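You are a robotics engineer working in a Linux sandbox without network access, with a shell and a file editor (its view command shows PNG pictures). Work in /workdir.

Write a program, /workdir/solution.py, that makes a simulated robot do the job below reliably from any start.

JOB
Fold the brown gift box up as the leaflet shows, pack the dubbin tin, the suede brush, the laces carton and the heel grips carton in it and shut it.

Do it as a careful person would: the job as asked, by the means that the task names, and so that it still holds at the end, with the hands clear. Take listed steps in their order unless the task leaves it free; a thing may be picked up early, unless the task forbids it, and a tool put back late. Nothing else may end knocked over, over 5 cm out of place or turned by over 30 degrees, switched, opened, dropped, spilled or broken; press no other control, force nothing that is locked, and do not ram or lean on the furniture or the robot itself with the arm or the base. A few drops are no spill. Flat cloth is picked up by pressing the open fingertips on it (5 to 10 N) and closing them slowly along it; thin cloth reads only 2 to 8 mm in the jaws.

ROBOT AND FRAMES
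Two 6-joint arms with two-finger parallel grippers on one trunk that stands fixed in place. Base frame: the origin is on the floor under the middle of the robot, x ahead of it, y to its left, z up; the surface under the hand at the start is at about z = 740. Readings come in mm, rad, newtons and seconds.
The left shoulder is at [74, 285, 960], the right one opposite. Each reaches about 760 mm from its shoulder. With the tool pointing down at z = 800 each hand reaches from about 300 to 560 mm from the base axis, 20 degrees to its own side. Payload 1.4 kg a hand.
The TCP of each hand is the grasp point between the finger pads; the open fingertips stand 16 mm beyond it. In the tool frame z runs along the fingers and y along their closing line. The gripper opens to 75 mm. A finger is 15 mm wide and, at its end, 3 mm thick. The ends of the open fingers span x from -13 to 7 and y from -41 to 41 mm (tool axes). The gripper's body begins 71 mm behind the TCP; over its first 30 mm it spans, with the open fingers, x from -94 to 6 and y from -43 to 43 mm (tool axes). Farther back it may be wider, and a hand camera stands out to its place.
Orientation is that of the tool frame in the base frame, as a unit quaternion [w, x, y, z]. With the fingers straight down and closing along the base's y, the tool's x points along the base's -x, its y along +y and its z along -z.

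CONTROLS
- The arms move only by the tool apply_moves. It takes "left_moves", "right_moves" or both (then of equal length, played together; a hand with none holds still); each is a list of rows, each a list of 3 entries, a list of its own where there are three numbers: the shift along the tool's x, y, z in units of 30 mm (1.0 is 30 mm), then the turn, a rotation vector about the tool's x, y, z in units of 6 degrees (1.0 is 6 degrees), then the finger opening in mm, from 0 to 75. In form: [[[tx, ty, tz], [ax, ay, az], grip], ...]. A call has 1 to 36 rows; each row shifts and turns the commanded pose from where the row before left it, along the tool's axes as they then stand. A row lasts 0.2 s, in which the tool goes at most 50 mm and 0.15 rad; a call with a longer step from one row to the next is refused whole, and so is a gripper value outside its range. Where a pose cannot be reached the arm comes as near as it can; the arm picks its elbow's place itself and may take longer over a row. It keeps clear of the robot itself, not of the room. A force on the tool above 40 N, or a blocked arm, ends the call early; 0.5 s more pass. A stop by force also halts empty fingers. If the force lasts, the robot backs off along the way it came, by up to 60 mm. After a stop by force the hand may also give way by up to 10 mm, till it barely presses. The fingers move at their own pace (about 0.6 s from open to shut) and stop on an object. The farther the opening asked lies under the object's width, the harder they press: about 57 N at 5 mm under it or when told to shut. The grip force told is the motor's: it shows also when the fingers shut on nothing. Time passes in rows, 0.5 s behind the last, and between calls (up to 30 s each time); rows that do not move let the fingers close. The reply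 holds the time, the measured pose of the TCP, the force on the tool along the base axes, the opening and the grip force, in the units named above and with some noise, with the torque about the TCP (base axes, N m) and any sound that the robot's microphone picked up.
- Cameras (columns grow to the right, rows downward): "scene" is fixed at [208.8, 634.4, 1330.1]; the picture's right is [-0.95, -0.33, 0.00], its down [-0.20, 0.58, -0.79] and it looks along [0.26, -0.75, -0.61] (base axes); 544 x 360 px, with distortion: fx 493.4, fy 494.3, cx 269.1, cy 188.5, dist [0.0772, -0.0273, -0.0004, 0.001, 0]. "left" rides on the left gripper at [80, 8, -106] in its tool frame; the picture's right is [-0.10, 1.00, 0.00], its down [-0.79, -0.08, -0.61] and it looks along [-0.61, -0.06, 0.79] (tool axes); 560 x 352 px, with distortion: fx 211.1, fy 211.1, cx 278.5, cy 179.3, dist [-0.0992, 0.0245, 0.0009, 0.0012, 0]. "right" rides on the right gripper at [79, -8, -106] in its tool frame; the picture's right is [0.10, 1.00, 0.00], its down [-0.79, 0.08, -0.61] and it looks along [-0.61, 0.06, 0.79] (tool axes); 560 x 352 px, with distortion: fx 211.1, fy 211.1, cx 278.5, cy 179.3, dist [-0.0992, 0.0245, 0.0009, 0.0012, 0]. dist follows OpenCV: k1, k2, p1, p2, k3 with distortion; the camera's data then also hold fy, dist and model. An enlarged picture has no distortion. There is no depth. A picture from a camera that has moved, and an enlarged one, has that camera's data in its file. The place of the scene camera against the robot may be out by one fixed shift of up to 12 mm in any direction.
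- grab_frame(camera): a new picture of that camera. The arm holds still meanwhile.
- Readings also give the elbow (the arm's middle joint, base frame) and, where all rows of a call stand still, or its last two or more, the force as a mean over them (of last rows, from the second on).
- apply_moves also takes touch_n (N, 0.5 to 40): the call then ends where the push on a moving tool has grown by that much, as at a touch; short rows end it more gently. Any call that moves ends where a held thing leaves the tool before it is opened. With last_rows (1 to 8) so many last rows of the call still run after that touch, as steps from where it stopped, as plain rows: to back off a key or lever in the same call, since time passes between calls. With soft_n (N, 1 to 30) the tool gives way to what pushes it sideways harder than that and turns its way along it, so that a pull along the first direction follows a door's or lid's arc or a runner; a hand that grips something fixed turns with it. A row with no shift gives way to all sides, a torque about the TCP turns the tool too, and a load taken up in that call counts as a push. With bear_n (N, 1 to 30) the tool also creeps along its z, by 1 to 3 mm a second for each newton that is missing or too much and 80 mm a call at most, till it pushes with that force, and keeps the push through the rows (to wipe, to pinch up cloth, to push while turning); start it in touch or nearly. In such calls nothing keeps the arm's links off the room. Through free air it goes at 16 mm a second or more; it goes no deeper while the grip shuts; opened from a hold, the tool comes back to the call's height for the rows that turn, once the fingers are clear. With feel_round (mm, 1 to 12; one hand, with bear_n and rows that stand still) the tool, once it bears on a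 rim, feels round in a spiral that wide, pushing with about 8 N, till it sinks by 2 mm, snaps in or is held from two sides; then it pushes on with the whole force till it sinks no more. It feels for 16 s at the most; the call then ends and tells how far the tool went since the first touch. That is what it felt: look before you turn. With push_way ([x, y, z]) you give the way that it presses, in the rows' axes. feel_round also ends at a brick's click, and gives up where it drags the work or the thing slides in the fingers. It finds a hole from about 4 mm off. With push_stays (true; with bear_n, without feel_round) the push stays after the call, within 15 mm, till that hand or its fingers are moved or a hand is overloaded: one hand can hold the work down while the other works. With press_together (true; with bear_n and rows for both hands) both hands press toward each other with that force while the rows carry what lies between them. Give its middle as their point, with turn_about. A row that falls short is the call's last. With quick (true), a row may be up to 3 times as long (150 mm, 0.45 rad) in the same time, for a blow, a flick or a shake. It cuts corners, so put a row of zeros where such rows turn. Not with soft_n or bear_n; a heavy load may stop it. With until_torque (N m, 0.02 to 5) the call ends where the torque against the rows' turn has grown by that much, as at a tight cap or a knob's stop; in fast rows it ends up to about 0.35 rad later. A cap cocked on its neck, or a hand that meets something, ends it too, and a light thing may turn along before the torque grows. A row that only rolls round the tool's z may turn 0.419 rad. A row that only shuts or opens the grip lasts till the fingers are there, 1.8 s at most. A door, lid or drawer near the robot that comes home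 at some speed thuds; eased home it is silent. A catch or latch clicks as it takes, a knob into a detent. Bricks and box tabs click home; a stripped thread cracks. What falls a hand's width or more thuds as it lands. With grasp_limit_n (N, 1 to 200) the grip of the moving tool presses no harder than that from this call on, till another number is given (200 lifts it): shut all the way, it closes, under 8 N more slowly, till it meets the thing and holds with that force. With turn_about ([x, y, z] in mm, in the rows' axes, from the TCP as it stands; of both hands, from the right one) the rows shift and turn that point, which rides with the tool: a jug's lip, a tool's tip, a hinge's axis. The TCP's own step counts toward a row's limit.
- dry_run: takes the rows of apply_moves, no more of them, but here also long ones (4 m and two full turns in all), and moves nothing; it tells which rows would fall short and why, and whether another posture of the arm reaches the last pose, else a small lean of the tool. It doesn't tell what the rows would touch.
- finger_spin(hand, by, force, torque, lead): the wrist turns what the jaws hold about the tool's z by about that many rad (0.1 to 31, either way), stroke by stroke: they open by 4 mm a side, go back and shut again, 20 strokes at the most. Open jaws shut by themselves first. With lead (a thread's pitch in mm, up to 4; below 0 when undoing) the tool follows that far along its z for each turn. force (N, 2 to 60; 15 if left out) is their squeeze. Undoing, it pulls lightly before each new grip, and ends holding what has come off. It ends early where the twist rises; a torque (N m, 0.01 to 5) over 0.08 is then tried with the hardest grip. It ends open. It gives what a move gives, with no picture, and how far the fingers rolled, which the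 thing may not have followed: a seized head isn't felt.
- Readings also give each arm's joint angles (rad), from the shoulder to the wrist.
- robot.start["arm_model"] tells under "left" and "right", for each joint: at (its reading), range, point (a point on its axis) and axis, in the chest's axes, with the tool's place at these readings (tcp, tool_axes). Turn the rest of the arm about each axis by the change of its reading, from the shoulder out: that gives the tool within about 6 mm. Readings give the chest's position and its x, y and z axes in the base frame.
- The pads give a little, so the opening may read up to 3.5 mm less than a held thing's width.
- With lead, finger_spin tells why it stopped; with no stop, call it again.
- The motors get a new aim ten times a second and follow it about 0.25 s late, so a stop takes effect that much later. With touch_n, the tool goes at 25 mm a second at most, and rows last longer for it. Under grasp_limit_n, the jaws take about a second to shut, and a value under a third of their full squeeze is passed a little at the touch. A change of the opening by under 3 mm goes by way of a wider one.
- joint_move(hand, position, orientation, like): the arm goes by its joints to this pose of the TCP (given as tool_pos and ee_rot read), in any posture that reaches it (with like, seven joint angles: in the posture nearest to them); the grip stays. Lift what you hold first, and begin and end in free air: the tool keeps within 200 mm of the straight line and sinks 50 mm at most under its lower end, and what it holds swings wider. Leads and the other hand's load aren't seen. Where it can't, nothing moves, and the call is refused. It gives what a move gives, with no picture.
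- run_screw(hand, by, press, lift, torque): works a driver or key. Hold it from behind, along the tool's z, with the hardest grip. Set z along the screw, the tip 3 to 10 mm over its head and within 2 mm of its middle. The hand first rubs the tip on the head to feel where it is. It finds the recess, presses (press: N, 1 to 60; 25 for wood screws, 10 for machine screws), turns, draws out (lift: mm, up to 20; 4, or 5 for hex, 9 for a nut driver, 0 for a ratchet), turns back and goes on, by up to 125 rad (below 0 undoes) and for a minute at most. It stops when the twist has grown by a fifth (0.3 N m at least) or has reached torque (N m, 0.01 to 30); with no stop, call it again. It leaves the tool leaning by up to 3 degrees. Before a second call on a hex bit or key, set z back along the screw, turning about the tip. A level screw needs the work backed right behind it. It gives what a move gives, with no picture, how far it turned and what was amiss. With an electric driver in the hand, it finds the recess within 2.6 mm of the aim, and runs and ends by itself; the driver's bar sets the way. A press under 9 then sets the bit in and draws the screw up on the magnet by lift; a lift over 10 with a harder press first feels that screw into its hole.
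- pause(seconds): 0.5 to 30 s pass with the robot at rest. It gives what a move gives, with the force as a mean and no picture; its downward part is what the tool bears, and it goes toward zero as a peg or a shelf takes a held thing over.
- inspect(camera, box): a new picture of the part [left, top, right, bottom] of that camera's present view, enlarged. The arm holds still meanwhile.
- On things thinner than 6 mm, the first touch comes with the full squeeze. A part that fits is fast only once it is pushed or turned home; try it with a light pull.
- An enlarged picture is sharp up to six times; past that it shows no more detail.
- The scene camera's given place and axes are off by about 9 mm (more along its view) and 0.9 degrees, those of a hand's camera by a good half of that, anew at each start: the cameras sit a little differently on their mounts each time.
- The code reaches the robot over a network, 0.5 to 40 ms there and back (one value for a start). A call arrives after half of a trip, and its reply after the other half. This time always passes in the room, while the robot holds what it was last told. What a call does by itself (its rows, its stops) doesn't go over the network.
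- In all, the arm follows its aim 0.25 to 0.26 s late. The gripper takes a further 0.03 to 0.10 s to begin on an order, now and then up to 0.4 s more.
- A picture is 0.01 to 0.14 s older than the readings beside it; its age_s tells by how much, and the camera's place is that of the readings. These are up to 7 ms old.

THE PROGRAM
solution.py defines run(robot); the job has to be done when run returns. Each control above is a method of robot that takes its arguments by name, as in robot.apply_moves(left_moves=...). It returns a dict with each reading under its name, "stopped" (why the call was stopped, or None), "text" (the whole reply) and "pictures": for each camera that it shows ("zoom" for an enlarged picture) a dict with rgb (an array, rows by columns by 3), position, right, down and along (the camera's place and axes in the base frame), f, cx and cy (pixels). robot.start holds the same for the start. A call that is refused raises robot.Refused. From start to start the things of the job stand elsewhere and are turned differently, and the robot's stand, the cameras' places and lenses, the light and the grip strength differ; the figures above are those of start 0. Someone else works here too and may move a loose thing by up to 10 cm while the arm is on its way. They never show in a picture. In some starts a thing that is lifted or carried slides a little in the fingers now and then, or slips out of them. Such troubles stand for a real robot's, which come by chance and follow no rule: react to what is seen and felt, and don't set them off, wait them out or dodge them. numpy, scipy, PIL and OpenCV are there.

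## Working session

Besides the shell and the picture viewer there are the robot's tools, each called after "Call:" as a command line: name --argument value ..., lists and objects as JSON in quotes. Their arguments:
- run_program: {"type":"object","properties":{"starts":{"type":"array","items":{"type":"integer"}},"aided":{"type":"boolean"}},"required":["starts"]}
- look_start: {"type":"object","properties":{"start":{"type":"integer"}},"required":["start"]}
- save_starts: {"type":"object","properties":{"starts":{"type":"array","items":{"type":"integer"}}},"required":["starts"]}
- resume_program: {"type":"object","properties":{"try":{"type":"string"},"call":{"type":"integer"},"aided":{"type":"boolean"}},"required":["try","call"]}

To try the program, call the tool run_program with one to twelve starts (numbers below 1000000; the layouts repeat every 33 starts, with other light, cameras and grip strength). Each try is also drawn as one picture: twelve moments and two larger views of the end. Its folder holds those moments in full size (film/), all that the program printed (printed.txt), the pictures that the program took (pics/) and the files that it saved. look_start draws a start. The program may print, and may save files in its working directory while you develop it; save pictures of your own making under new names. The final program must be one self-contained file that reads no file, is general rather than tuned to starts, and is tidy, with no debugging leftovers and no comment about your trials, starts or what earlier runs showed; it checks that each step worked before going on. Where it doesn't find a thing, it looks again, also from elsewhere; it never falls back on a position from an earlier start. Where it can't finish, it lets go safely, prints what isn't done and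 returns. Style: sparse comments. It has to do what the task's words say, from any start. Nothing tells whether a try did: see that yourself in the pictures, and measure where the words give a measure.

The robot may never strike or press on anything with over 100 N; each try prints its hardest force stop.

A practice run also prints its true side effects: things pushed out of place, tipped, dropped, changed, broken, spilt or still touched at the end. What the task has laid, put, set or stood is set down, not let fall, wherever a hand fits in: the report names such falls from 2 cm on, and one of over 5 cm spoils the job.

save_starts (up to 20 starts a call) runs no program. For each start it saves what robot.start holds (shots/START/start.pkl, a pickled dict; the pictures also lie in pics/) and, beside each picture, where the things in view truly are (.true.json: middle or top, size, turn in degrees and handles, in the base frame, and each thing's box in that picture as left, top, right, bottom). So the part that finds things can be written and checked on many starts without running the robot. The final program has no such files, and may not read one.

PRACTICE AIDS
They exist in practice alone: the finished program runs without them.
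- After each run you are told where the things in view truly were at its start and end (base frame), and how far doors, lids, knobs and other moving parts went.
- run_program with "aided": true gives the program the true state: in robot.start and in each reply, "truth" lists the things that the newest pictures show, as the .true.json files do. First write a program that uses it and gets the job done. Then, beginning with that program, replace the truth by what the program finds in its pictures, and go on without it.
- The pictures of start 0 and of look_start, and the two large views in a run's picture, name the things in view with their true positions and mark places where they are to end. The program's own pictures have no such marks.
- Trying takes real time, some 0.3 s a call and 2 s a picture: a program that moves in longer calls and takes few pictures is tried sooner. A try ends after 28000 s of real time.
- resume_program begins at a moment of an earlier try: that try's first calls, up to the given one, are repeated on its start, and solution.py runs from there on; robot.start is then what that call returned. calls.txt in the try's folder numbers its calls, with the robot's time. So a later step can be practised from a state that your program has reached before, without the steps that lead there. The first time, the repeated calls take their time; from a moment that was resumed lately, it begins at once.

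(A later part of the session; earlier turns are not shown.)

```bash
cd /workdir && cat b.sh final.sh && wc -l src/*.py && cat tmp/e.py && ls runs | tail -15
```

```text
cd /workdir; (for f in $(cat order.txt); do cat src/$f.py; done; cat tmp/head.py ${1:-tmp/e.py}) > solution.py; python3 -m py_compile solution.py
# builds the self-contained solution.py
cd /workdir; (cat src/top.txt; for f in $(cat order.txt); do cat src/$f.py; done) | grep -v '#dev$' > solution.py; python3 -m py_compile solution.py; wc -l solution.py
   299 src/fit.py
   763 src/job.py
   116 src/kin.py
   123 src/model.py
   198 src/motion.py
   399 src/moves.py
   125 src/plan.py
   142 src/search.py
   149 src/world.py
  2314 total
def stages(J): return J.steps()
076_start54
076_start59
077_start69
077_start70
077_start72
077_start73
077_start75
077_start77
077_start78
077_start79
077_start81
077_start91
078_start75
079_start75
080_start75
```

```bash
cd /workdir && cat src/job.py
```

```text
# ---------------------------------------------------------------- the job

# Places (x, y, z, turn) from which the hands' cameras see the bench.
LOOKOUTS = [{"left": (420, 215, 950, -90), "right": (420, -230, 950, -90)},
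            {"left": (330, 150, 950, 0), "right": (330, -280, 950, 0)},
            {"left": (445, 170, 910, 0), "right": (470, -280, 910, 0)},
            {"left": (320, 50, 935, -20), "right": (320, -170, 950, 20)}]
BENCH = (170, -530), (730, 300)
BENCH_WIDTH = 766  # from the wall to the board with the skateboard parts


class Moved(Trouble):
    """The box was found somewhere else."""


class Lost(Trouble):
    """The box is not to be seen from where the hand is."""


class Job:
    def __init__(self, robot):
        self.robot, self.rig = robot, Rig(robot)
        self.world = World(self.rig, (430, -90, 0))
        self.items, self.packed, self.walls, self.used = {}, {}, [], []
        self.low, self.high = vec(310, -440), vec(630, 225)  # the part of the bench that is known to be free
        self.work, self.placed, self.load = None, False, None

    # ------------------------------------------------------------ getting about

    def blocks(self, without=None):
        (_, right), (far, left) = self.low, self.high
        around = [((0, right - 300, 0), (1500, right, 2000)), ((far, -900, 0), (1500, 900, TABLE + 40)),
                  ((far + 50, -900, 0), (1500, 900, TABLE + 200)), ((0, left, 0), (1500, 900, TABLE + 20)),
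                  ((0, left + 30, 0), (1500, 900, TABLE + 68)), ((200, left + 190, 0), (1500, 900, TABLE + 200))]
        return ([(np.eye(4), np.array(corners, float)) for corners in around]
                + [(item.T, item.bounds) for item in self.items.values() if item is not without]
                + [(self.world.box @ item.T, item.bounds) for item in self.packed.values()])

    def room(self, box=None, folds=None, without=None):
        return Room(self.world.box if box is None else box, {**self.world.angles, **(folds or {})}, self.blocks(without))

    def route(self, hand, goal, first=None, item=None, grasp=None):
        """A free way to the goal, as low as may be if an item is carried; None if there is none."""
        arm, room, first = self.rig.arm[hand], self.room(without=item), first or Step(self.rig.arm[hand].goal.T, goal.grip)
        other = hull_at(OTHER[hand], self.rig.arm[OTHER[hand]].goal)

        def clearance(step):
            P = hull(hand, joints_for(hand, step.T)[0], grasp.width if item else step.grip)
            below = room.distances(move_pts(step.T @ inv(grasp.T), item.sole())).min() - 4 if item else 99
            return min(room.clearance(P), apart(P, other) - 20, below, 400 * (arm.room(step.T) + 0.005) * (arm.room(step.T) < 0) or 99)

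        need = min(14 if item else 25, clearance(first), clearance(goal)) - 1
        best = min(need, 4), None
        for vias in detours(hand, first, goal):
            corners = [first, *vias, goal]
            path = [s for a, b in zip(corners, corners[1:]) for s in by_joints(hand, a, b, 3 if item else 5)]
            clear = 99
            for step in path[::3] + path:
                clear = min(clear, clearance(step))
                if clear <= best[0] - 0.01:
                    break
            else:
                best = clear, path
            if best[1] and best[0] >= need:
                break
        return best[1]

    def travel(self, hand, goal):
        self.rig.realign(hand)
        path = self.route(hand, goal)
        if path is None:
            aside = self.route(OTHER[hand], rest_step(OTHER[hand]))
            if aside:
                self.rig.play(**{OTHER[hand]: aside})
                path = self.route(hand, goal)
        if path is None:
            raise Trouble(f"no free way for the {hand} hand")
        self.rig.play(**{hand: path})
        self.rig.realign(hand)

    def rest(self, hand):
        if gap(self.rig.arm[hand].goal.T, rest_step(hand).T)[0] > 30:
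            self.travel(hand, rest_step(hand))

    def do(self, hand, *steps, speed=8.0, turn=6.0, **options):
        """Plays steps that are given in the box frame."""
        return self.rig.play(**{hand: self.rig.line(hand, *(s.moved(self.world.box) for s in steps), speed=speed, turn=turn)}, **options)

    def lift_off(self, hand, up):
        """Takes the load off a pressed fingertip where it has got to, so that it does not drag the card."""
        arm = self.rig.arm[hand]
        off = (move_pts(arm.true(), arm.goal.at) - move_pts(arm.goal.T, arm.goal.at)) * (1, 1, 0)
        here = arm.goal.moved(pose(p=0.6 * off))
        self.rig.go(hand, here.slack(), here.slack(up), speed=12)

    def retreat(self, *hands):
        """Opens pinching fingers a little and lifts the hands off the work."""
        rig = self.rig
        for hand in hands or HANDS:
            arm = rig.arm[hand]
            arm.resync(min(max(arm.width + 14 * (arm.width > 1), 0), 75))
            for lift in (0, TABLE + 115 - arm.true()[2, 3]):
                with suppress(Trouble):
                    path = rig.line(hand, *[Step(raised(hand, arm.true(), max(lift, 0)), arm.goal.grip)] * 3, speed=12)
                    rig.play(**{hand: path}, grasp_limit_n=200)
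            rig.realign(hand)
        self.world.loosen(8, 4)

    # ------------------------------------------------------------ looking

    def lookout(self, places):
        for hand, (x, y, z, turn) in places.items():
            self.travel(hand, Step(pose(rot(EZ, turn) @ DOWN, (x, y, z)), 75))
        return {hand: self.world.picture(hand) for hand in places}

    def find_box(self, centre, radius, turns):
        W = self.world
        for k in (None, 1, 3, 2):
            views = self.lookout(LOOKOUTS[k]) if k else {hand: W.picture(hand) for hand in HANDS}
            scene = View(self.robot.start["pictures"]["scene"])
            px = scene.pixels([(centre[0] + x, centre[1] + y, TABLE) for x, y in product((-330, 330), repeat=2)])
            box = np.r_[np.maximum(px.min(0), 0), np.minimum(px.max(0), scene.size)].astype(int).tolist()
            scene = View(self.robot.inspect(camera="scene", box=box)["pictures"]["zoom"])
            places = []
            for view, camera in [(scene, scene.T), *((v, W.camera(h)) for h, v in views.items())]:
                for _, *place in search_box(view, camera, W.angles, centre, radius, turns)[:3]:
                    if all(math.dist(place[:2], p[:2]) > 20 or abs(wrap(place[2] - p[2])) > 8 for p in places):
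                        places.append(place)
            if W.search(views, places, 22):
                return
        raise Trouble("the box is not to be seen")

    def look(self, hand, *folds):
        """Brings the belief up to date from this hand's picture, and measures these folds afresh."""
        W = self.world
        view, before = W.picture(hand), W.box
        found = W.take(hand, view)
        if not found:
            places = search_box(view, W.camera(hand), W.angles, W.place, 125, W.place[2] + np.arange(-36, 37, 3))
            if not W.search({hand: view}, [W.place] + [p[1:] for p in places[:3]], 12):
                raise Lost("the box does not look as it should")
        for name in folds:
            W.measure(hand, view, name)
        if not found and max(np.divide(gap(before, W.box), (15, 5))) > 1:
            raise Moved("the box has moved")

    def is_free(self, name, place):
        """Whether nothing else is known to lie there."""
        return all(math.dist(place[:2], item.T[:2, 3]) > 42 for n, item in self.items.items() if n != name)

    def find_items(self, names, low, high):
        """Looks over that part of the bench, from one place after another, till all are found."""
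        W, seen = self.world, {name: [] for name in names}
        for places in LOOKOUTS:
            for hand, view in self.lookout(places).items():
                W.take(hand, view)
                if hand == "right" and len(self.walls) < 2:
                    self.walls += search_wall(view, W.camera(hand))
                    print("   wall", self.walls)  #dev
                for name in seen:
                    seen[name].append(search_item(view, W.camera(hand), Item(name), low, high))
            for name, views in list(seen.items()):
                def support(place):
                    return sum(max((v - 0.12 for v, p in found if math.dist(p[:2], place[:2]) < 25 and v > 0.12), default=0) for found in views)
                best = max(((support(p), v, *p) for found in views for v, p in found if self.is_free(name, p)), default=(0,))
                print("   seen", name, np.round(best, 2).tolist())  #dev
                if best[0] > 0.16:
                    self.items.setdefault(name, Item(name)).T = lying(best[2:])
                    del seen[name]
            if not seen and len(self.walls) > 1:
                return
        if seen:
            raise Trouble(f"the {next(iter(seen))} is not to be seen")

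    def find(self, name, hand):
        """Looks for the item from close above where it was, else from afar; tells whether it was seen from close."""
        W, item = self.world, self.items[name]
        view, centre = W.picture(hand), item.T[:2, 3]

        def expected(place):
            turn = wrap(2 * (place[2] - heading(item.T[:3, 0]))) / 2 * (not item.round)
            return 1 + 0.8 * math.exp(-(math.dist(place[:2], centre) / 25) ** 2 - (turn / 15) ** 2)

        for reach in (40, 130):
            found = [(value * expected(place), *place, rise) for rise in (-8, 0, 8)
                     for value, place in search_item(view, pose(p=rise * EZ) @ W.camera(hand), item, centre - reach, centre + reach)
                     if self.is_free(name, place)]
            value, *place, rise = max(found, default=(0, 0, 0, 0, 0))
            print("   find", name, round(value, 2), np.array(place), rise, place[:2] - centre)  #dev
            if value > 0.2:
                item.T = lying(place)
                return True
        self.find_items([name], np.maximum(centre - 200, BENCH[0]), np.minimum(centre + 200, BENCH[1]))
        return False

    def survey(self):
        W = self.world
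        self.find_box(vec(430, -90), 260, np.arange(-180, 180, 4))
        self.find_items(ITEMS, *BENCH)
        if self.walls:
            self.low[1], self.high[1] = max(self.walls) + 10, min(self.walls) + BENCH_WIDTH
        card = move_pts(W.box, np.c_[MARKS[:, :2], 0 * MARKS[:, 0]])
        things = np.concatenate([move_pts(item.T, item.sole()) for item in self.items.values()])
        self.low = np.minimum(self.low, things.min(0)[:2] - (0, 32))
        self.high = np.max([self.high, things.max(0)[:2] + (15, 26), card.max(0)[:2] + 5], 0)
        self.work = vec(np.clip(self.high[0] - 260, 400, 435), np.clip(self.low[1] + 452, -60, 10), -98)

    # ------------------------------------------------------------ moving the box

    def shift_box(self, place):
        """Takes the box by an upright side and slides it to that place, with new holds as needed."""
        W, rig = self.world, self.rig
        self.clear_way(place)
        for _ in range(8):
            path = box_path(W.place, place)
            if np.linalg.norm(W.place[:2] - place[:2]) < 12 and abs(wrap(W.place[2] - place[2])) < 4:
                return
            boxes = [lying(p) for p in path]
            rooms = [self.room(b) for b in boxes]
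            best = 0, None
            for s, hand in product((1, -1), HANDS):
                for way in self.varied(across(Handle, (0, -30, 30), s)) if W.angles["side", s] > 60 else ():
                    merits = [Trial(rig.arm[hand], [way.at(z, 40).moved(W.box) for z in (20, 70)], rooms[0], way.touching).merit]
                    while merits[-1] > 0 and len(merits) <= len(boxes):
                        k = len(merits) - 1
                        merits.append(Trial(rig.arm[hand], [way.at(z, 40).moved(boxes[k]) for z in (20, 70)], rooms[k], way.touching).merit)
                    good = [m for m in merits if m > 0]
                    if len(good) > 2 and 6 * len(good) + min(good) - way.cost > best[0]:
                        best = 6 * len(good) + min(good) - way.cost, (hand, way, path[len(good) - 2])
            if best[1] is None:
                break
            hand, way, end = best[1]
            self.used.append(way.key)
            print("shift", hand, way.frame[:3, 3], way.flip, way.lean, end)  #dev
            self.rest(OTHER[hand])
            self.travel(hand, way.at(70, 40).moved(W.box))
            self.look(hand)
            self.do(hand, way.at(20, 40), speed=15)
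            rig.settle(hand, 3)
            rig.grip(hand, 0, 25)
            rig.play(**{hand: [way.at(20, 0).moved(lying(p)) for p in box_path(W.place, end, 3)]})
            rig.settle(hand, 3)
            W.moved_to(inv(way.at(20, 0).T), rig.arm[hand].true())
            rig.grip(hand, 40, 200)
            self.do(hand, way.at(70, 40), speed=15)
            self.look(hand)
        raise Trouble("the box does not get to its place")

    def set_aside(self, item, suits):
        """Puts the item down at a free place near by that suits."""
        others, spots = Room(self.world.box, self.world.angles, self.blocks(item)), []
        for p in product(np.arange(self.low[0] + 45, 600, 20), np.arange(self.low[1], self.high[1], 10), (0,) if item.round else (0, 90)):
            T, cost = lying(p), math.dist(p[:2], item.T[:2, 3]) / 25 + abs(p[0] - 420) / 25
            if cost < 20 and others.distances(move_pts(T, item.sole() + CARD * EZ)).min() > 17:
                spots.append((cost, T))
        spots = list(islice(((cost, T) for cost, T in sorted(spots, key=lambda s: s[0]) if suits(T)), 36))[::3]
        hand, _, T = self.pick(item.name, lambda: spots, 16)
        if not self.put(T, 18):
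            raise Trouble(f"the {item.name} does not get down")
        self.find(item.name, hand)

    def clear_way(self, place):
        """Sets aside the items that lie where the card has to pass."""
        W = self.world
        for _ in range(6):
            rooms = [Room(lying(p), W.angles, []) for p in box_path(W.place, place, 6)]

            def spare(item, T):
                sole = move_pts(T, item.sole() + CARD * EZ)
                return min(min(room.distances(sole).min() for room in rooms) - 18, rooms[-1].distances(sole).min() - 36)

            item = min(self.items.values(), key=lambda item: spare(item, item.T), default=None)
            if item is None or spare(item, item.T) > -6:
                return
            self.set_aside(item, lambda T: spare(item, T) > 0)
        raise Trouble("the items stay in the way of the box")

    # ------------------------------------------------------------ folding

    def varied(self, ways):
        """A way that has been tried before counts for less."""
        for way in ways:
            way.cost += 2 * self.used.count(way.key)
        return ways

    def one_way(self, name, ways):
        best = choose_one(self.rig.arm, self.world.box, self.varied(ways), self.room())
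< truncated lines 290-447 >
...("rim", across(Seat, (along,)))
        self.travel(hand, way.at(90).moved(W.box))
        self.look(hand)
        self.do(hand, way.at(56), way.at(52), speed=12)
        self.rig.settle(hand)
        W.outcomes = CREASED
        self.do(hand, *[way.at(45, 10)] * 3, *[way.at(45, 24)] * 10, speed=3)
        self.mark(hand, "seated")  #dev
        self.lift_off(hand, 45)
        W.loosen(2, 1)
        self.look(hand)

    def fold_front_wall(self):
        W = self.world
        for k, along in enumerate((0, 0, 0, 50, -50, 0)):
            if W.outcomes:
                self.look("left")
            if W.angles["front"] < 20:
                self.fold_up("rim", min(8 + 6 * k, 15), 105)
            if W.angles["front"] < 80:
                self.fold_front()
            if W.angles["front"] >= 80:
                self.seat(along)
            if W.angles["front"] >= 80 and self.rig.clicks >= 2:
                return W.believe(*W.supposing({name: (90, 2) for name in FRONT}))
        raise Trouble("the tabs of the inner wall have not clicked")

    def fold_back(self):
        W = self.world
        hand, way, hold = self.take_places("back")
        for _ in range(4):
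            way = Back(W.angles, way.flip, way.lean, way.along)
            self.do(hand, way.above(12), speed=10)
            self.rig.settle(hand, 1.5)
            W.outcomes = lid_at((0, 0), (16, 0), (4, 14), (10, 20), *[(46, 2), (38, 16)] * (not way.flat))
            self.do(hand, *way.sweep(), speed=7)
            self.mark(hand, "swept")  #dev
            self.rig.wait(4 if way.flat else 15)
            self.do(hand, *way.back(), speed=15)
            W.loosen(2, 1)
            self.look(hand)
            if W.angles["back"] > 30:
                return self.let_go(hand, hold)
        raise Trouble("the back wall does not come up")

    # ------------------------------------------------------------ packing

    def has_hold(self, hand, item):
        return min(abs(self.rig.arm[hand].width + 1.5 - item.size[1:])) < 4

    def pick(self, name, spots, spare):
        """Lifts the item in a way that suits one of the spots, and takes it over there."""
        rig, looked, unseen = self.rig, False, 0
        for _ in range(9):
            item = self.items[name]
            best = choose_grasp(rig.arm, item, spots(), self.room(without=item), spare)
            if best is None:
                raise Trouble(f"no way to take the {name}")
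            _, hand, grasp, A, B = best
            print("pick", name, round(best[0], 1), hand, grasp.lean, grasp.slant, A[:2, 3], round(heading(A[:3, 0])), B[:2, 3], round(heading(B[:3, 0])))  #dev
            arm, above = rig.arm[hand], grasp.taking(66, 45).moved(A)
            self.rest(OTHER[hand])
            if not looked or max(np.divide(gap(arm.goal.T, above.T), (22, 20))) > 1:
                self.travel(hand, above)
                if not (looked and unseen):
                    looked, unseen = True, not self.find(name, hand)
                    continue
            lifted = grasp.taking(66, -75).moved(A)
            route = self.route(hand, grasp.at(66, -75).moved(B), lifted, item, grasp)
            if route is None:
                raise Trouble(f"no free way for the {name}")
            print("   carry", len(route), round(max(s.T[2, 3] for s in route) - TABLE))  #dev
            rig.go(hand, grasp.taking(30, 22 + 12 * unseen).moved(A), speed=12)
            rig.settle(hand, 1.5)
            rig.go(hand, grasp.taking(0, 22 + 12 * unseen).moved(A), speed=8)
            rig.settle(hand, 2, 2)
            rig.go(hand, grasp.taking(-3, 22, 3).moved(A))
            rig.grip(hand, 0, 40)
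            self.mark(hand, "gripped")  #dev
            if self.has_hold(hand, item):
                grasp.T[0, 3] += np.clip((inv(A) @ arm.true())[0, 3] - grasp.T[0, 3], -8, 8)
                self.load, rig.lost_at = (hand, grasp, item), None
                rig.go(hand, lifted, speed=12)
                rig.play(**{hand: route})
                if self.has_hold(hand, item):
                    return hand, grasp, B
                self.note_drop()
            rig.grip(hand, min(grasp.width + 20, 75), 200)
            self.retreat(hand)
            self.find(name, hand)
            looked = False
        raise Trouble(f"the {name} cannot be picked up")

    def note_drop(self):
        (hand, grasp, item), self.load = self.load, None
        fall = (self.rig.lost_at or {hand: self.rig.arm[hand].true()})[hand] @ inv(grasp.T)
        item.T = lying((*fall[:2, 3], heading(fall[:3, 0])))
        print("   DROPPED", fall[:3, 3])  #dev

    def put(self, T, spare):
        """Sets the held item down and lets go; if it does not get down, lifts it again and tells so."""
        hand, grasp, item = self.load
        rig, arm = self.rig, self.rig.arm[hand]
        for up in (45, 9):
            rig.go(hand, grasp.at(up, -75).moved(T), speed=8)
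            rig.settle(hand, 1.3, 2)
        rig.go(hand, grasp.at(-3, -75).moved(T), grasp.at(-3, -75, 3).moved(T), speed=4)
        self.mark(hand, "down")  #dev
        down = arm.true()[2, 3] - arm.goal.T[2, 3] < 12
        if down:
            self.load, item.T = None, T
        rig.play(**{hand: [grasp.at(0, spare if down else -75).moved(T)] * 3}, grasp_limit_n=40)
        rig.go(hand, grasp.at(66, spare if down else -75).moved(T), speed=10)
        return down

    def put_back(self):
        """Takes the held item back to where it lay."""
        hand, grasp, item = self.load
        if not self.has_hold(hand, item):
            return self.note_drop()
        arm, above = self.rig.arm[hand], grasp.at(66, -75).moved(min(item.alike(item.T), key=lambda T: gap(T @ grasp.T, self.rig.arm[hand].true())[1]))
        arm.resync(0)
        self.rig.go(hand, Step(raised(hand, arm.true(), max(above.T[2, 3] - arm.true()[2, 3], 0)), 0), speed=12)
        route = self.route(hand, above, None, item, grasp)
        if route is None:
            raise Trouble(f"no free way for the {item.name}")
        self.rig.play(**{hand: route})
        if not self.put(above.T @ inv(grasp.at(66, -75).T), 18):
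            raise Trouble(f"the {item.name} does not get down")

    def lies_inside(self, item):
        return (abs(move_pts(inv(self.world.box) @ item.T, item.sole())[:, :2]) < (72, 104)).all()

    def stow(self, name):
        W, spot, item = self.world, lying(ITEMS[name][1], CARD), self.items[name]
        if choose_grasp(self.rig.arm, item, [(0, W.box @ spot)], self.room(without=item), 6) is None:
            card = Room(W.box, W.angles, [])
            self.set_aside(item, lambda T: card.distances(move_pts(T, item.sole())).min() > 45)
        hand, grasp, B = self.pick(name, lambda: [(0, W.box @ spot)], 6)
        spot, corners = inv(W.box) @ B, move_pts(inv(grasp.T), list(product(*(item.bounds + [[-4], [4]]).T)))
        for _ in range(3):
            if not W.take(hand, W.picture(hand, corners)):
                self.look(OTHER[hand])
            if self.put(W.box @ spot, 7):
                self.inside(hand, item)  #dev
                return
        raise Trouble(f"the {name} does not go in")

    def pack(self, name):
        if not self.lies_inside(self.items[name]):
            self.stow(name)
        item = self.packed[name] = self.items.pop(name)
        item.T = inv(self.world.box) @ item.T

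    # ------------------------------------------------------------ shutting

    def both(self, **paths):
        """Moves the two hands together through as many steps each, given in the box frame."""
        self.rig.play(**{hand: [a.toward(b, t).moved(self.world.box) for a, b in zip(steps, steps[1:]) for t in (1 / 3, 2 / 3, 1)]
                         for hand, steps in paths.items()})

    def opened(self):
        return 180 - self.world.angles["back"] - self.world.angles["lid"]

    def lower_lid(self, push, tuck):
        """The left hand stops the box while the right one pushes the lid over, and then goes above the flap."""
        W, rig = self.world, self.rig
        self.rest("right")
        self.travel("left", tuck.foot(70).moved(W.box))
        self.look("left")
        self.do("left", tuck.foot(8), speed=10)
        rig.settle("left", 1.5)
        self.do("left", tuck.foot(-2), tuck.foot(0, 16), speed=4)
        steps, down = push.sweep(W.angles["back"], W.angles["lid"]), 5.3 if W.angles["lid"] < 30 else 3
        self.travel("right", steps[0].moved(W.box))
        W.take("right", W.picture("right"))
        self.do("right", steps[1])
        rig.settle("right", 2)
        W.outcomes = SPRUNG + lid_at((48, 5, W.angles["flap"]))
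        self.do("right", *steps[2:], *[push.claw(32, down, 1.5)] * 2, speed=6)
        self.mark("right", "claw")  #dev
        self.do("left", tuck.foot(0), tuck.foot(12), speed=6)
        self.do("left", tuck.step((-175, 70), 25, 0, 0), tuck.flap(42, 54, 0, 45), speed=12)
        W.loosen(4, 1.5)
        for _ in range(3):
            W.outcomes = [{"back": (90, 2), "lid": (lid, 4)} for lid in (50, 59, 68)]
            self.look("left", "flap")
            if 21 < self.opened() < 42:
                return down
            down += 2 * np.sign(self.opened() - 32)
            self.do("right", *[push.claw(32, down, 1.5)] * 8)
        raise Trouble("the lid does not come over")

    def tuck_flap(self, push, tuck, down):
        """The left hand bends the flap in and brings the lid down with it; the right one backs the box, then takes over."""
        tuck.rest = self.world.angles["flap"]
        land, bend = tuck.land(self.opened()), tuck.bend()
        self.world.outcomes = SHUT + SPRUNG
        self.do("left", land[0], speed=10)
        self.rig.settle("left", 1)
        self.do("left", land[1], speed=4)
        self.both(left=land[1:], right=[push.claw(32, share * down, 1.5) for share in (1, 0.6, 0)])
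        self.mark("left", "landed")  #dev
        bend, backing = land[-1:] + bend, [push.claw(32, 0, 1.5)] + [push.claw(32, 0, s.force[0] + 1, 87) for s in bend]
        self.both(left=bend[:4] + bend[3:4], right=backing[:4] + backing[3:4])
        self.mark("left", "bent")  #dev
        self.both(left=bend[3:], right=backing[3:])
        self.mark("left", "lowered")  #dev
        self.both(left=bend[-1:] * 2 + tuck.leave(),
                  right=[backing[-1], push.claw(11, 6, -backing[-1].force[0], 87), push.claw(11, 8, 1, 87), push.press(12), push.press(15)])
        self.mark("left", "off")  #dev
        self.rig.wait(20)
        self.lift_off("right", 60)

    def is_shut(self):
        """Looks at the lid from the front, with both hands off it."""
        W = self.world
        if not W.outcomes:
            return self.opened() < 7
        W.loosen(6, 2)
        for name, angle in (("back", 80), ("lid", 60)):
            W.expect(name, angle, 10)
        self.rest("right")
        for u, z in ((-125, 135), (-150, 175), (-60, 210)):
            self.travel("left", Step(W.box @ pose(DOWN, (u, 0, z)), 75))
            if W.take("left", W.picture("left")):
                return self.opened() < 7
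        raise Lost("the lid is not to be seen")

    def shut(self):
        W = self.world
        if self.is_shut():
            return
        room = self.room(folds={"back": 90, "lid": 90, "flap": 90})
        push, tuck = (choose_one({hand: self.rig.arm[hand]}, W.box, across(kind, (0,)), room)
                      for hand, kind in (("right", Shut), ("left", Tuck)))
        if push is None or tuck is None:
            raise Trouble("no way to reach the lid")
        print("shut", [(round(w[0], 1), w[2].flip, w[2].lean) for w in (push, tuck)])  #dev
        self.tuck_flap(push[2], tuck[2], self.lower_lid(push[2], tuck[2]))
        if not self.is_shut():
            raise Trouble("the lid has sprung open")

    # ------------------------------------------------------------ the whole job

    def fold_side(self, s):
        name = "side", s
        if choose_one(self.rig.arm, self.world.box, lever_moves(name), self.room()) is None and self.world.angles["side", -s] > 60:
            self.shift_box(self.work)
        self.fold_up(name, 80, 156)

    def fold_sides(self):
        merit = {s: (choose_one(self.rig.arm, self.world.box, lever_moves(("side", s)), self.room()) or [-99])[0] for s in (1, -1)}
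        for s in sorted(merit, key=lambda s: -merit[s] - 200 * (self.world.angles["side", s] > 8)):
            if self.world.angles["side", s] < 80:
                self.fold_side(s)

    def place_box(self):
        self.placed = False
        self.shift_box(self.work)
        self.placed = True

    def steps(self):
        sides = {1: "left", -1: "right"}
        return [("find the things", self.survey),
                ("fold the sides up", self.fold_sides),
                ("turn the box", self.place_box),
                *((f"fold the {sides[s]} {ear} in", lambda name=(ear, s): self.fold_ear(name))
                  for ear, s in (("front ear", 1), ("front ear", -1), ("back ear", -1), ("back ear", 1))),
                ("roll the front wall over", self.fold_front_wall),
                *((f"fold the {sides[s]} wing up", lambda s=s: self.fold_up(("wing", s), 85, 160)) for s in sides),
                ("fold the flap up", lambda: self.fold_up("flap", 48, 105)),
                ("fold the back wall up", self.fold_back),
                *((f"pack the {name}", lambda name=name: self.pack(name)) for name in ITEMS),
                ("shut the lid", self.shut)]

    def recover(self, trouble):
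        W = self.world
        if self.load:
            self.put_back()
        self.retreat()
        if isinstance(trouble, Lost):
            self.find_box(W.place[:2], 160, W.place[2] + np.arange(-60, 61, 4))
        if self.placed and max(np.divide(gap(W.box, lying(self.work)), (30, 10))) > 1:
            self.place_box()

    def attempt(self, step):
        trouble = None
        for _ in range(5):
            try:
                if trouble:
                    self.recover(trouble)
                step()
                return True
            except (Trouble, self.robot.Refused) as error:
                trouble = error
                print("TROUBLE", self.robot.n, repr(trouble)[:110], [f.name + str(f.lineno) for f in traceback.extract_tb(trouble.__traceback__)][1:4])  #dev
                self.mark("left", "trouble", "scene")  #dev
        return False

    def finish(self):
        """Sets down what is held and takes the hands clear."""
        with suppress(Trouble, self.robot.Refused):
            if self.load:
                self.put_back()
            self.retreat()
            for hand in HANDS:
                self.rest(hand)


def run(robot):
    job = Job(robot)
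    steps = job.steps()
    while steps and job.attempt(steps[0][1]):
        steps.pop(0)
    job.finish()
    print("Not done: " + "; ".join(name for name, _ in steps) if steps else "The box is folded, packed and shut.")
```

```bash
cd /workdir && sed -n 286,450p src/job.py; cat tmp/head.py; sh b.sh; nproc
```

```text
        return ways

    def one_way(self, name, ways):
        best = choose_one(self.rig.arm, self.world.box, self.varied(ways), self.room())
        if best is None:
            raise Trouble(f"no way to reach the {name}")
        self.used.append(best[2].key)
        print("way", name, round(best[0], 1), best[1], best[2].flip, best[2].lean, best[2].frame[:3, 3])  #dev
        self.rest(OTHER[best[1]])
        return best[1:]

    def take_places(self, name):
        W = self.world
        later = self.room(folds={"back": 92, "lid": 14}) if name == "back" else None
        ways, held = fold_moves(name, W.angles)
        best = choose(self.rig.arm, W.box, self.varied(ways), held, self.room(), later)
        if best is None:
            raise Trouble(f"no way to reach the {name}")
        _, hand, way, hold = best
        self.used.append(way.key)
        print("way", name, hand, round(best[0], 1), {k: v for k, v in way.__dict__.items() if k in ("flip", "lean", "first", "last")}, move_pts(hold.T, hold.at), hold.T[:3, 2])  #dev
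        self.travel(hand, way.above(45).moved(W.box))
        self.look(hand)
        self.travel(OTHER[hand], hold.slack(45).moved(W.box))
        self.do(OTHER[hand], hold.slack(2), hold, speed=12)
        return hand, way, hold

    def let_go(self, hand, hold):
        self.do(OTHER[hand], hold.slack(), hold.slack(60), speed=15)
        self.world.loosen(3, 1.5)

    def lever(self, hand, way, rest, slant, goal):
        """One hold on a panel that stands at rest degrees. Tells where it may stand now, and how the fingertips slid."""
        rig, arm, flat, low = self.rig, self.rig.arm[hand], rest < 8, rest < 16
        first, press, up = slant * np.clip((16 - rest) / 10, 0, 1), 11 if flat else 24, way.edge(rest)[1] / 2
        self.do(hand, way.stand(first, 75, up=17 + up), speed=12)
        if flat:
            self.look(hand)
        self.do(hand, way.stand(first, 75, up=8 + up), speed=5)
        rig.settle(hand, 1.0)
        self.do(hand, way.stand(first, 75), way.stand(first, 75, press=press), speed=4)
        before, meets = arm.true()[:3, 3], way.opening(first, rest)
        self.do(hand, *[way.stand(first, 75 if flat else meets, meets - 26, press)] * 5, grasp_limit_n=10)
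        span, outward = arm.width, (arm.true()[:3, 3] - before) @ (self.world.box @ way.frame)[:3, 1]
        print("   rest", round(rest), "foot", round(way.foot), "slant", round(slant, 1), "span", round(span - meets, 1), "outward", round(outward, 1), rig.last[hand + "_grip_force"])  #dev
        if span < meets - (way.foot - 5 if flat else 22):
            self.do(hand, *[way.stand(first, 75, press=press / 2)] * 3, grasp_limit_n=200)
            return rest, outward
        way.foot += min(span + 2.5 - meets, 0) if flat else 0
        self.world.expect(way.name, rest, 12)
        shut, most = way.opening(way.tilt, goal if way.foot > 35 else min(goal, 105)), way.carried(rest, first, way.tilt)
        tilts = [*np.arange(first + 2, way.tilt, 3.5), *[way.tilt] * 5]
        steps = [way.stand(t, max(way.opening(t, min(way.carried(rest, first, t), goal)) - 3, shut), shut, 26) for t in tilts]
        if low:
            self.do(hand, way.stand(first, span, span - 6, 24), *steps[:4], grasp_limit_n=20)
        self.do(hand, *steps[4 * low:], grasp_limit_n=14 if low else way.squeeze)
        print("   most", most, "w", round(arm.width, 1), "shut", round(shut, 1))  #dev
        self.mark(hand, "tipped")  #dev
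        if way.foot > 35 and arm.width < way.opening(way.tilt, min(goal, 108)) + 2:
            self.do(hand, *[way.stand(way.tilt, shut, press=26)] * 4, grasp_limit_n=15)
            goal > 110 and self.mark(hand, "curled")  #dev
            rig.wait(28 if goal > 110 else 4)
            after = 0.59 * (goal - 10)
        elif low and arm.width < shut + 3:
            after = 4
        else:
            rig.wait(4)
            after = 0.57 * (min(most, goal) - 9) * way.stays
        self.do(hand, *[way.stand(t, w, press=22) for t, w in zip(np.linspace(way.tilt, 4, 6), np.linspace(min(arm.width + 8, 75), 75, 6))],
                grasp_limit_n=200)
        return after, outward

    def fold_up(self, name, least, goal):
        """Levers a panel up, hold by hold, till it stays at the least angle."""
        W, slant = self.world, -2.0
        hand, way = self.one_way(name, lever_moves(name))
        way.hardest = max(28 - sum(key[0] == name for key in self.used), 24)
        self.travel(hand, way.set_for(W.angles[name]).stand(slant, 75, up=55).moved(W.box))
        stalled = 0
        while stalled < 5:
            self.look(hand, name)
            rest = W.angles[name]
            if rest > least:
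                return
            after, outward = self.lever(hand, way.set_for(rest), rest, slant, goal)
            self.lift_off(hand, 55)
            self.rig.realign(hand)
            W.loosen(3, 1.5)
            W.expect(name, after, min(1 + after / 7, 10))
            slant = np.clip(slant + np.clip(0.3 * (outward - 0.5), -1.7, 1.7) * (rest < 8), -6, 2)
            stalled += 1 if after < rest + 8 else 0.5
        raise Trouble(f"the {name} does not come up")

    def fold_ear(self, name):
        W = self.world
        if W.angles[name] > 62:
            return
        hand, way, hold = self.take_places(name)
        self.do(hand, way.above(25), speed=15)
        self.look(hand, name)
        if abs(W.angles[name] - way.rest) > 20:
            raise Trouble(f"the {name} stands elsewhere")
        self.do(hand, way.above(0), speed=8)
        self.rig.settle(hand, 2)
        self.do(hand, *[way.closing(k / 5) for k in range(1, 6)], grasp_limit_n=200)
        self.do(hand, *way.sweep(), way.sweep()[-1], turn=8, grasp_limit_n=25)
        self.mark(hand, "end")  #dev
        self.rig.wait(10)
        self.do(hand, *[way.at(deg, 0) for deg in np.linspace(way.last, 82, 7)], *[way.at(80, 28)] * 3, way.at(80, 28, 45), turn=8)
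        self.let_go(hand, hold)
        W.expect(name, 80, 9)
        self.look(hand, name)
        if W.angles[name] < 62:
            raise Trouble(f"the {name} has sprung back")

    def roll_front(self, hand, way):
        """Draws the inner wall down against the ears and eases the squeeze while its tabs sink into the slots."""
        arm, self.rig.clicks, self.world.outcomes = self.rig.arm[hand], 0, CREASED
        self.do(hand, *way.again()[:2], speed=12)
        self.rig.settle(hand, 1.5)
        self.do(hand, *way.again()[2:], speed=5)
        for grip in (29, 33, 38):
            self.do(hand, *[way.press(grip)] * 8, speed=3)
            self.mark(hand, "pressed")  #dev
            if arm.true()[2, 3] < arm.goal.T[2, 3] - 17:
                break
        self.do(hand, *way.tuck(), way.tuck()[-1], speed=4)
        self.mark(hand, "tuck")  #dev
        self.rig.wait(20)
        self.do(hand, way.step((-12, 8), 0, 27, 0, (-3, 0)), *[way.astride(10, 0)] * 8, grasp_limit_n=25)
        self.do(hand, *[way.astride(10, 0)] * 5, grasp_limit_n=200)
        self.mark(hand, "squeezed")  #dev
        if not 5 < arm.width < 13:
            self.world.outcomes = UNCREASED + CREASED[:2]
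        else:
            light = arm.width - 0.6
            self.do(hand, *[way.astride(10, light)] * 3, *[way.astride(3, light, 22)] * 4, way.astride(3, light, 8), speed=3, grasp_limit_n=12)
            self.mark(hand, "dragged")  #dev
        ajar, wide = arm.width + 3.5, max(30, arm.width + 15)
        self.do(hand, *[way.astride(4, ajar)] * 4, *[way.astride(14, wide)] * 3, way.astride(90, wide), grasp_limit_n=200)

    def fold_front(self):
        W = self.world
        hand, way, hold = self.take_places("front")
        self.do(hand, way.above(15), speed=15)
        self.look(hand)
        W.outcomes = UNCREASED
        if not way.raised:
            self.do(hand, way.above(6), speed=5)
            self.rig.settle(hand)
            self.do(hand, *way.sweep(), speed=6)
            self.mark(hand, "swept")  #dev
            self.rig.wait(5)
            self.do(hand, *way.back(), speed=12)
        self.roll_front(hand, way)
        self.let_go(hand, hold)
        self.look(hand)

    def seat(self, along):
        """Presses the rim down, so that the tabs click home."""
        W = self.world
        hand, way = self.one_way("rim", across(Seat, (along,)))
        self.travel(hand, way.at(90).moved(W.box))
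        self.look(hand)
        self.do(hand, way.at(56), way.at(52), speed=12)
import sys,glob,os,pickle,copy,traceback; sys.path.insert(0,'/workdir')
from dev import *
TN={'front':'front wall','rim':'wall top','inner':'inner wall','back':'back wall','lid':'lid','flap':'lid flap'}
for _s,_n in((1,'left'),(-1,'right')):
    TN['side',_s]=_n+' side'; TN['front ear',_s]=_n+' front ear'; TN['back ear',_s]=_n+' back ear'; TN['wing',_s]=_n+' lid wing'
T0=time.time(); LIMIT=2700
_pic=World.picture
def _picture(W,hand,held=None):
    v=_pic(W,hand,held)
    W.rig.robot.meta[W.rig.robot.n]=dict(mean=W.mean.copy(),cov=W.cov.copy(),mount=W.rig.arm[hand].mount,mask=np.packbits(v.mask))
    return v
World.picture=_picture
def errs(W,r):
    T={t['name']:t for t in r.get('truth') or []}; B=true_box(T.values(),pose,rot,EZ); out=''
    if B is not None: out=f"d{(W.place[:2]-B[:2,3]).round().astype(int).tolist()}{wrap(W.place[2]-heading(B[:3,0])):+.0f}"
    for k,n in TN.items():
        t=T.get('brown gift box '+n)
        if t and abs(t['now']-W.angles[k])>4: out+=f" !{SHORT[n]}~{W.angles[k]:.0f}"
    return out
_take=World.take
def _tk(W,hand,*a,**k):
    ok=_take(W,hand,*a,**k); print(W.rig.robot.n,'look',hand,'ok' if ok else 'BAD',f'q={W.fit.quality:.2f} n={W.fit.count}',errs(W,W.reply),tsum(W.reply)); return ok
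World.take=_tk
_print=print
def print(*a):
    with open('dev.txt','a') as f: _print(*a,file=f)
def mark(J,h,tag='',cam=None,box=None):
    if time.time()-T0>LIMIT: raise RuntimeError('time')
    if not J.robot.start.get('truth'): return
    rig=J.rig; a=rig.arm[h]; W=J.world; snd=[l for l in rig.last['text'].split('\n') if 'sound' in l.lower() or 'click' in l.lower()]
    r=rig.robot.inspect(camera=cam or h,box=list(box)) if box else rig.robot.grab_frame(camera=cam or h)
    T=inv(W.box)@a.true(); G=inv(W.box)@a.goal.T
    print(rig.robot.n,tag,'at',move_pts(T,a.goal.at),'err',move_pts(T,a.goal.at)-move_pts(G,a.goal.at),'F',a.force@W.box[:3,:3],'w',a.width,rig.last[h+'_grip_force'],tsum(r),*snd)
Job.mark=mark
def zoom(J,p=(0,0,20),half=90):
    v=View(J.scene0); c=v.pixels(move_pts(J.world.box,p)); c=np.clip(c,(half,half*.66),v.size-(half,half*.66))
    J.robot.inspect(camera='scene',box=[int(c[0]-half),int(c[1]-half*.66),int(c[0]+half),int(c[1]+half*.66)])
def ckpt(J,name):
    r=J.robot; r.pause(seconds=0.5); J.rig.note(r.log[-1][2])
    W={k:v for k,v in J.world.__dict__.items() if k not in('rig','fit','view','reply','seen')}
    arms={h:{**a.__dict__,'goal':a.goal.__dict__} for h,a in J.rig.arm.items()}
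    j={k:v for k,v in J.__dict__.items() if k not in('robot','rig','world')}; j['clicks']=J.rig.clicks
    for k in('items','packed'): j[k]={n:(i.T,tuple(i.size)) for n,i in j[k].items()}
    os.makedirs('/workdir/ck',exist_ok=True)
    pickle.dump((name,r.n,W,arms,j),open(f"ck_{name}_{r.n}_{J.rig.last['clock']:.1f}.pkl",'wb')); print('CKPT',name,'call',r.n)
def restore(J):
    fs=sorted(glob.glob(f"/workdir/runs/*/ck_*_{J.robot.start['clock']:.1f}.pkl"),key=os.path.getmtime)
    mid=None
    if not fs:
        fs=glob.glob(MID[0]); mid=pickle.load(open(MID[1],'rb'))[MID[2]][3]
    name,n,W,arms,j=pickle.load(open(fs[-1],'rb')); J.robot.n=n; J.robot.n0=n
    J.world=World.__new__(World); J.world.__dict__.update(W); J.world.rig=J.rig; J.rig.clicks=j.pop('clicks',0); J.__dict__.update(j)
    for k in('items','packed'): setattr(J,k,{n:Item(n,*a) for n,a in getattr(J,k).items()})
    for h,a in arms.items():
        g=Step(np.eye(4),0); g.__dict__.update(a['goal']); J.rig.arm[h].__dict__.update({**a,'goal':g})
    if mid:
        for h,(aim,T,qg,way) in mid.items():
            a=J.rig.arm[h]; a.aim,a.q_goal,a.way=aim,qg,way; a.goal=Step(T,a.goal.grip); a.update(J.robot.start)
    print('resumed',name,n); return name
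def run(robot):
    global T0; T0=time.time(); robot=Logged(robot); J=Job(robot); rig=J.rig; n=None; t0=time.time()
    robot.extra=lambda:{h:(a.aim.copy(),a.goal.T.copy(),a.q_goal.copy(),a.way.copy()) for h,a in rig.arm.items()}
    try:
        done=restore(J) if robot.start['clock']>0.01 else None
        if done is None: J.scene0=robot.start['pictures']['scene']
        STAGES=[(n.replace('the ','').replace(' ','-'),f) for n,f in stages(J)]; names=[n for n,_ in STAGES]
        for n,f in STAGES[names.index(done)+1 if done in names else 0:]:
            if not J.attempt(f): raise Trouble('gave up')
            ckpt(J,n); print('   cpu',round(time.process_time()),'real',round(time.time()-t0))
            if n=='find-things': item_errs(J); print(J.low,J.high,J.work)
            if n.startswith('pack'): lies(J,'scene')
        J.finish(); print('END',tsum(robot.grab_frame(camera='scene')))
        _print('ALL DONE',robot.n,round(time.time()-t0))
    except Exception as e:
        str(e)=='gave up' or print(traceback.format_exc()); _print('TROUBLE in',n,robot.n,repr(e))
        for c in('scene','left','right'): print(robot.n+1,tsum(robot.grab_frame(camera=c)))
    finally: robot.save()
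def item_errs(J):
    for t in J.robot.start.get('truth') or []:
        if t['name'] in J.items:
            T=J.items[t['name']].T; print('   item',t['name'],T[:2,3]-t['centre'][:2],round((heading(T[:3,0])-t['yaw']+90)%180-90))
def lies(J,cam):
    for t in J.robot.grab_frame(camera=cam).get('truth') or []:
        if t['name'] in J.packed: print('   lies',t['name'],move_pts(inv(J.world.box),t['centre']),round(wrap(t['yaw']-J.world.place[2])),t['tilt'])
def inside(J,hand,item):
    W=J.world; view=W.picture(hand); W.take(hand,view); at=item.T[:2,3]
    print("   inside",[(round(float(v),2),(p[:2]-at).round().tolist()) for v,p in search_item(view,pose(p=-CARD*EZ)@W.camera(hand),item,at-30,at+30)[:2]])
Job.inside=inside
2
```

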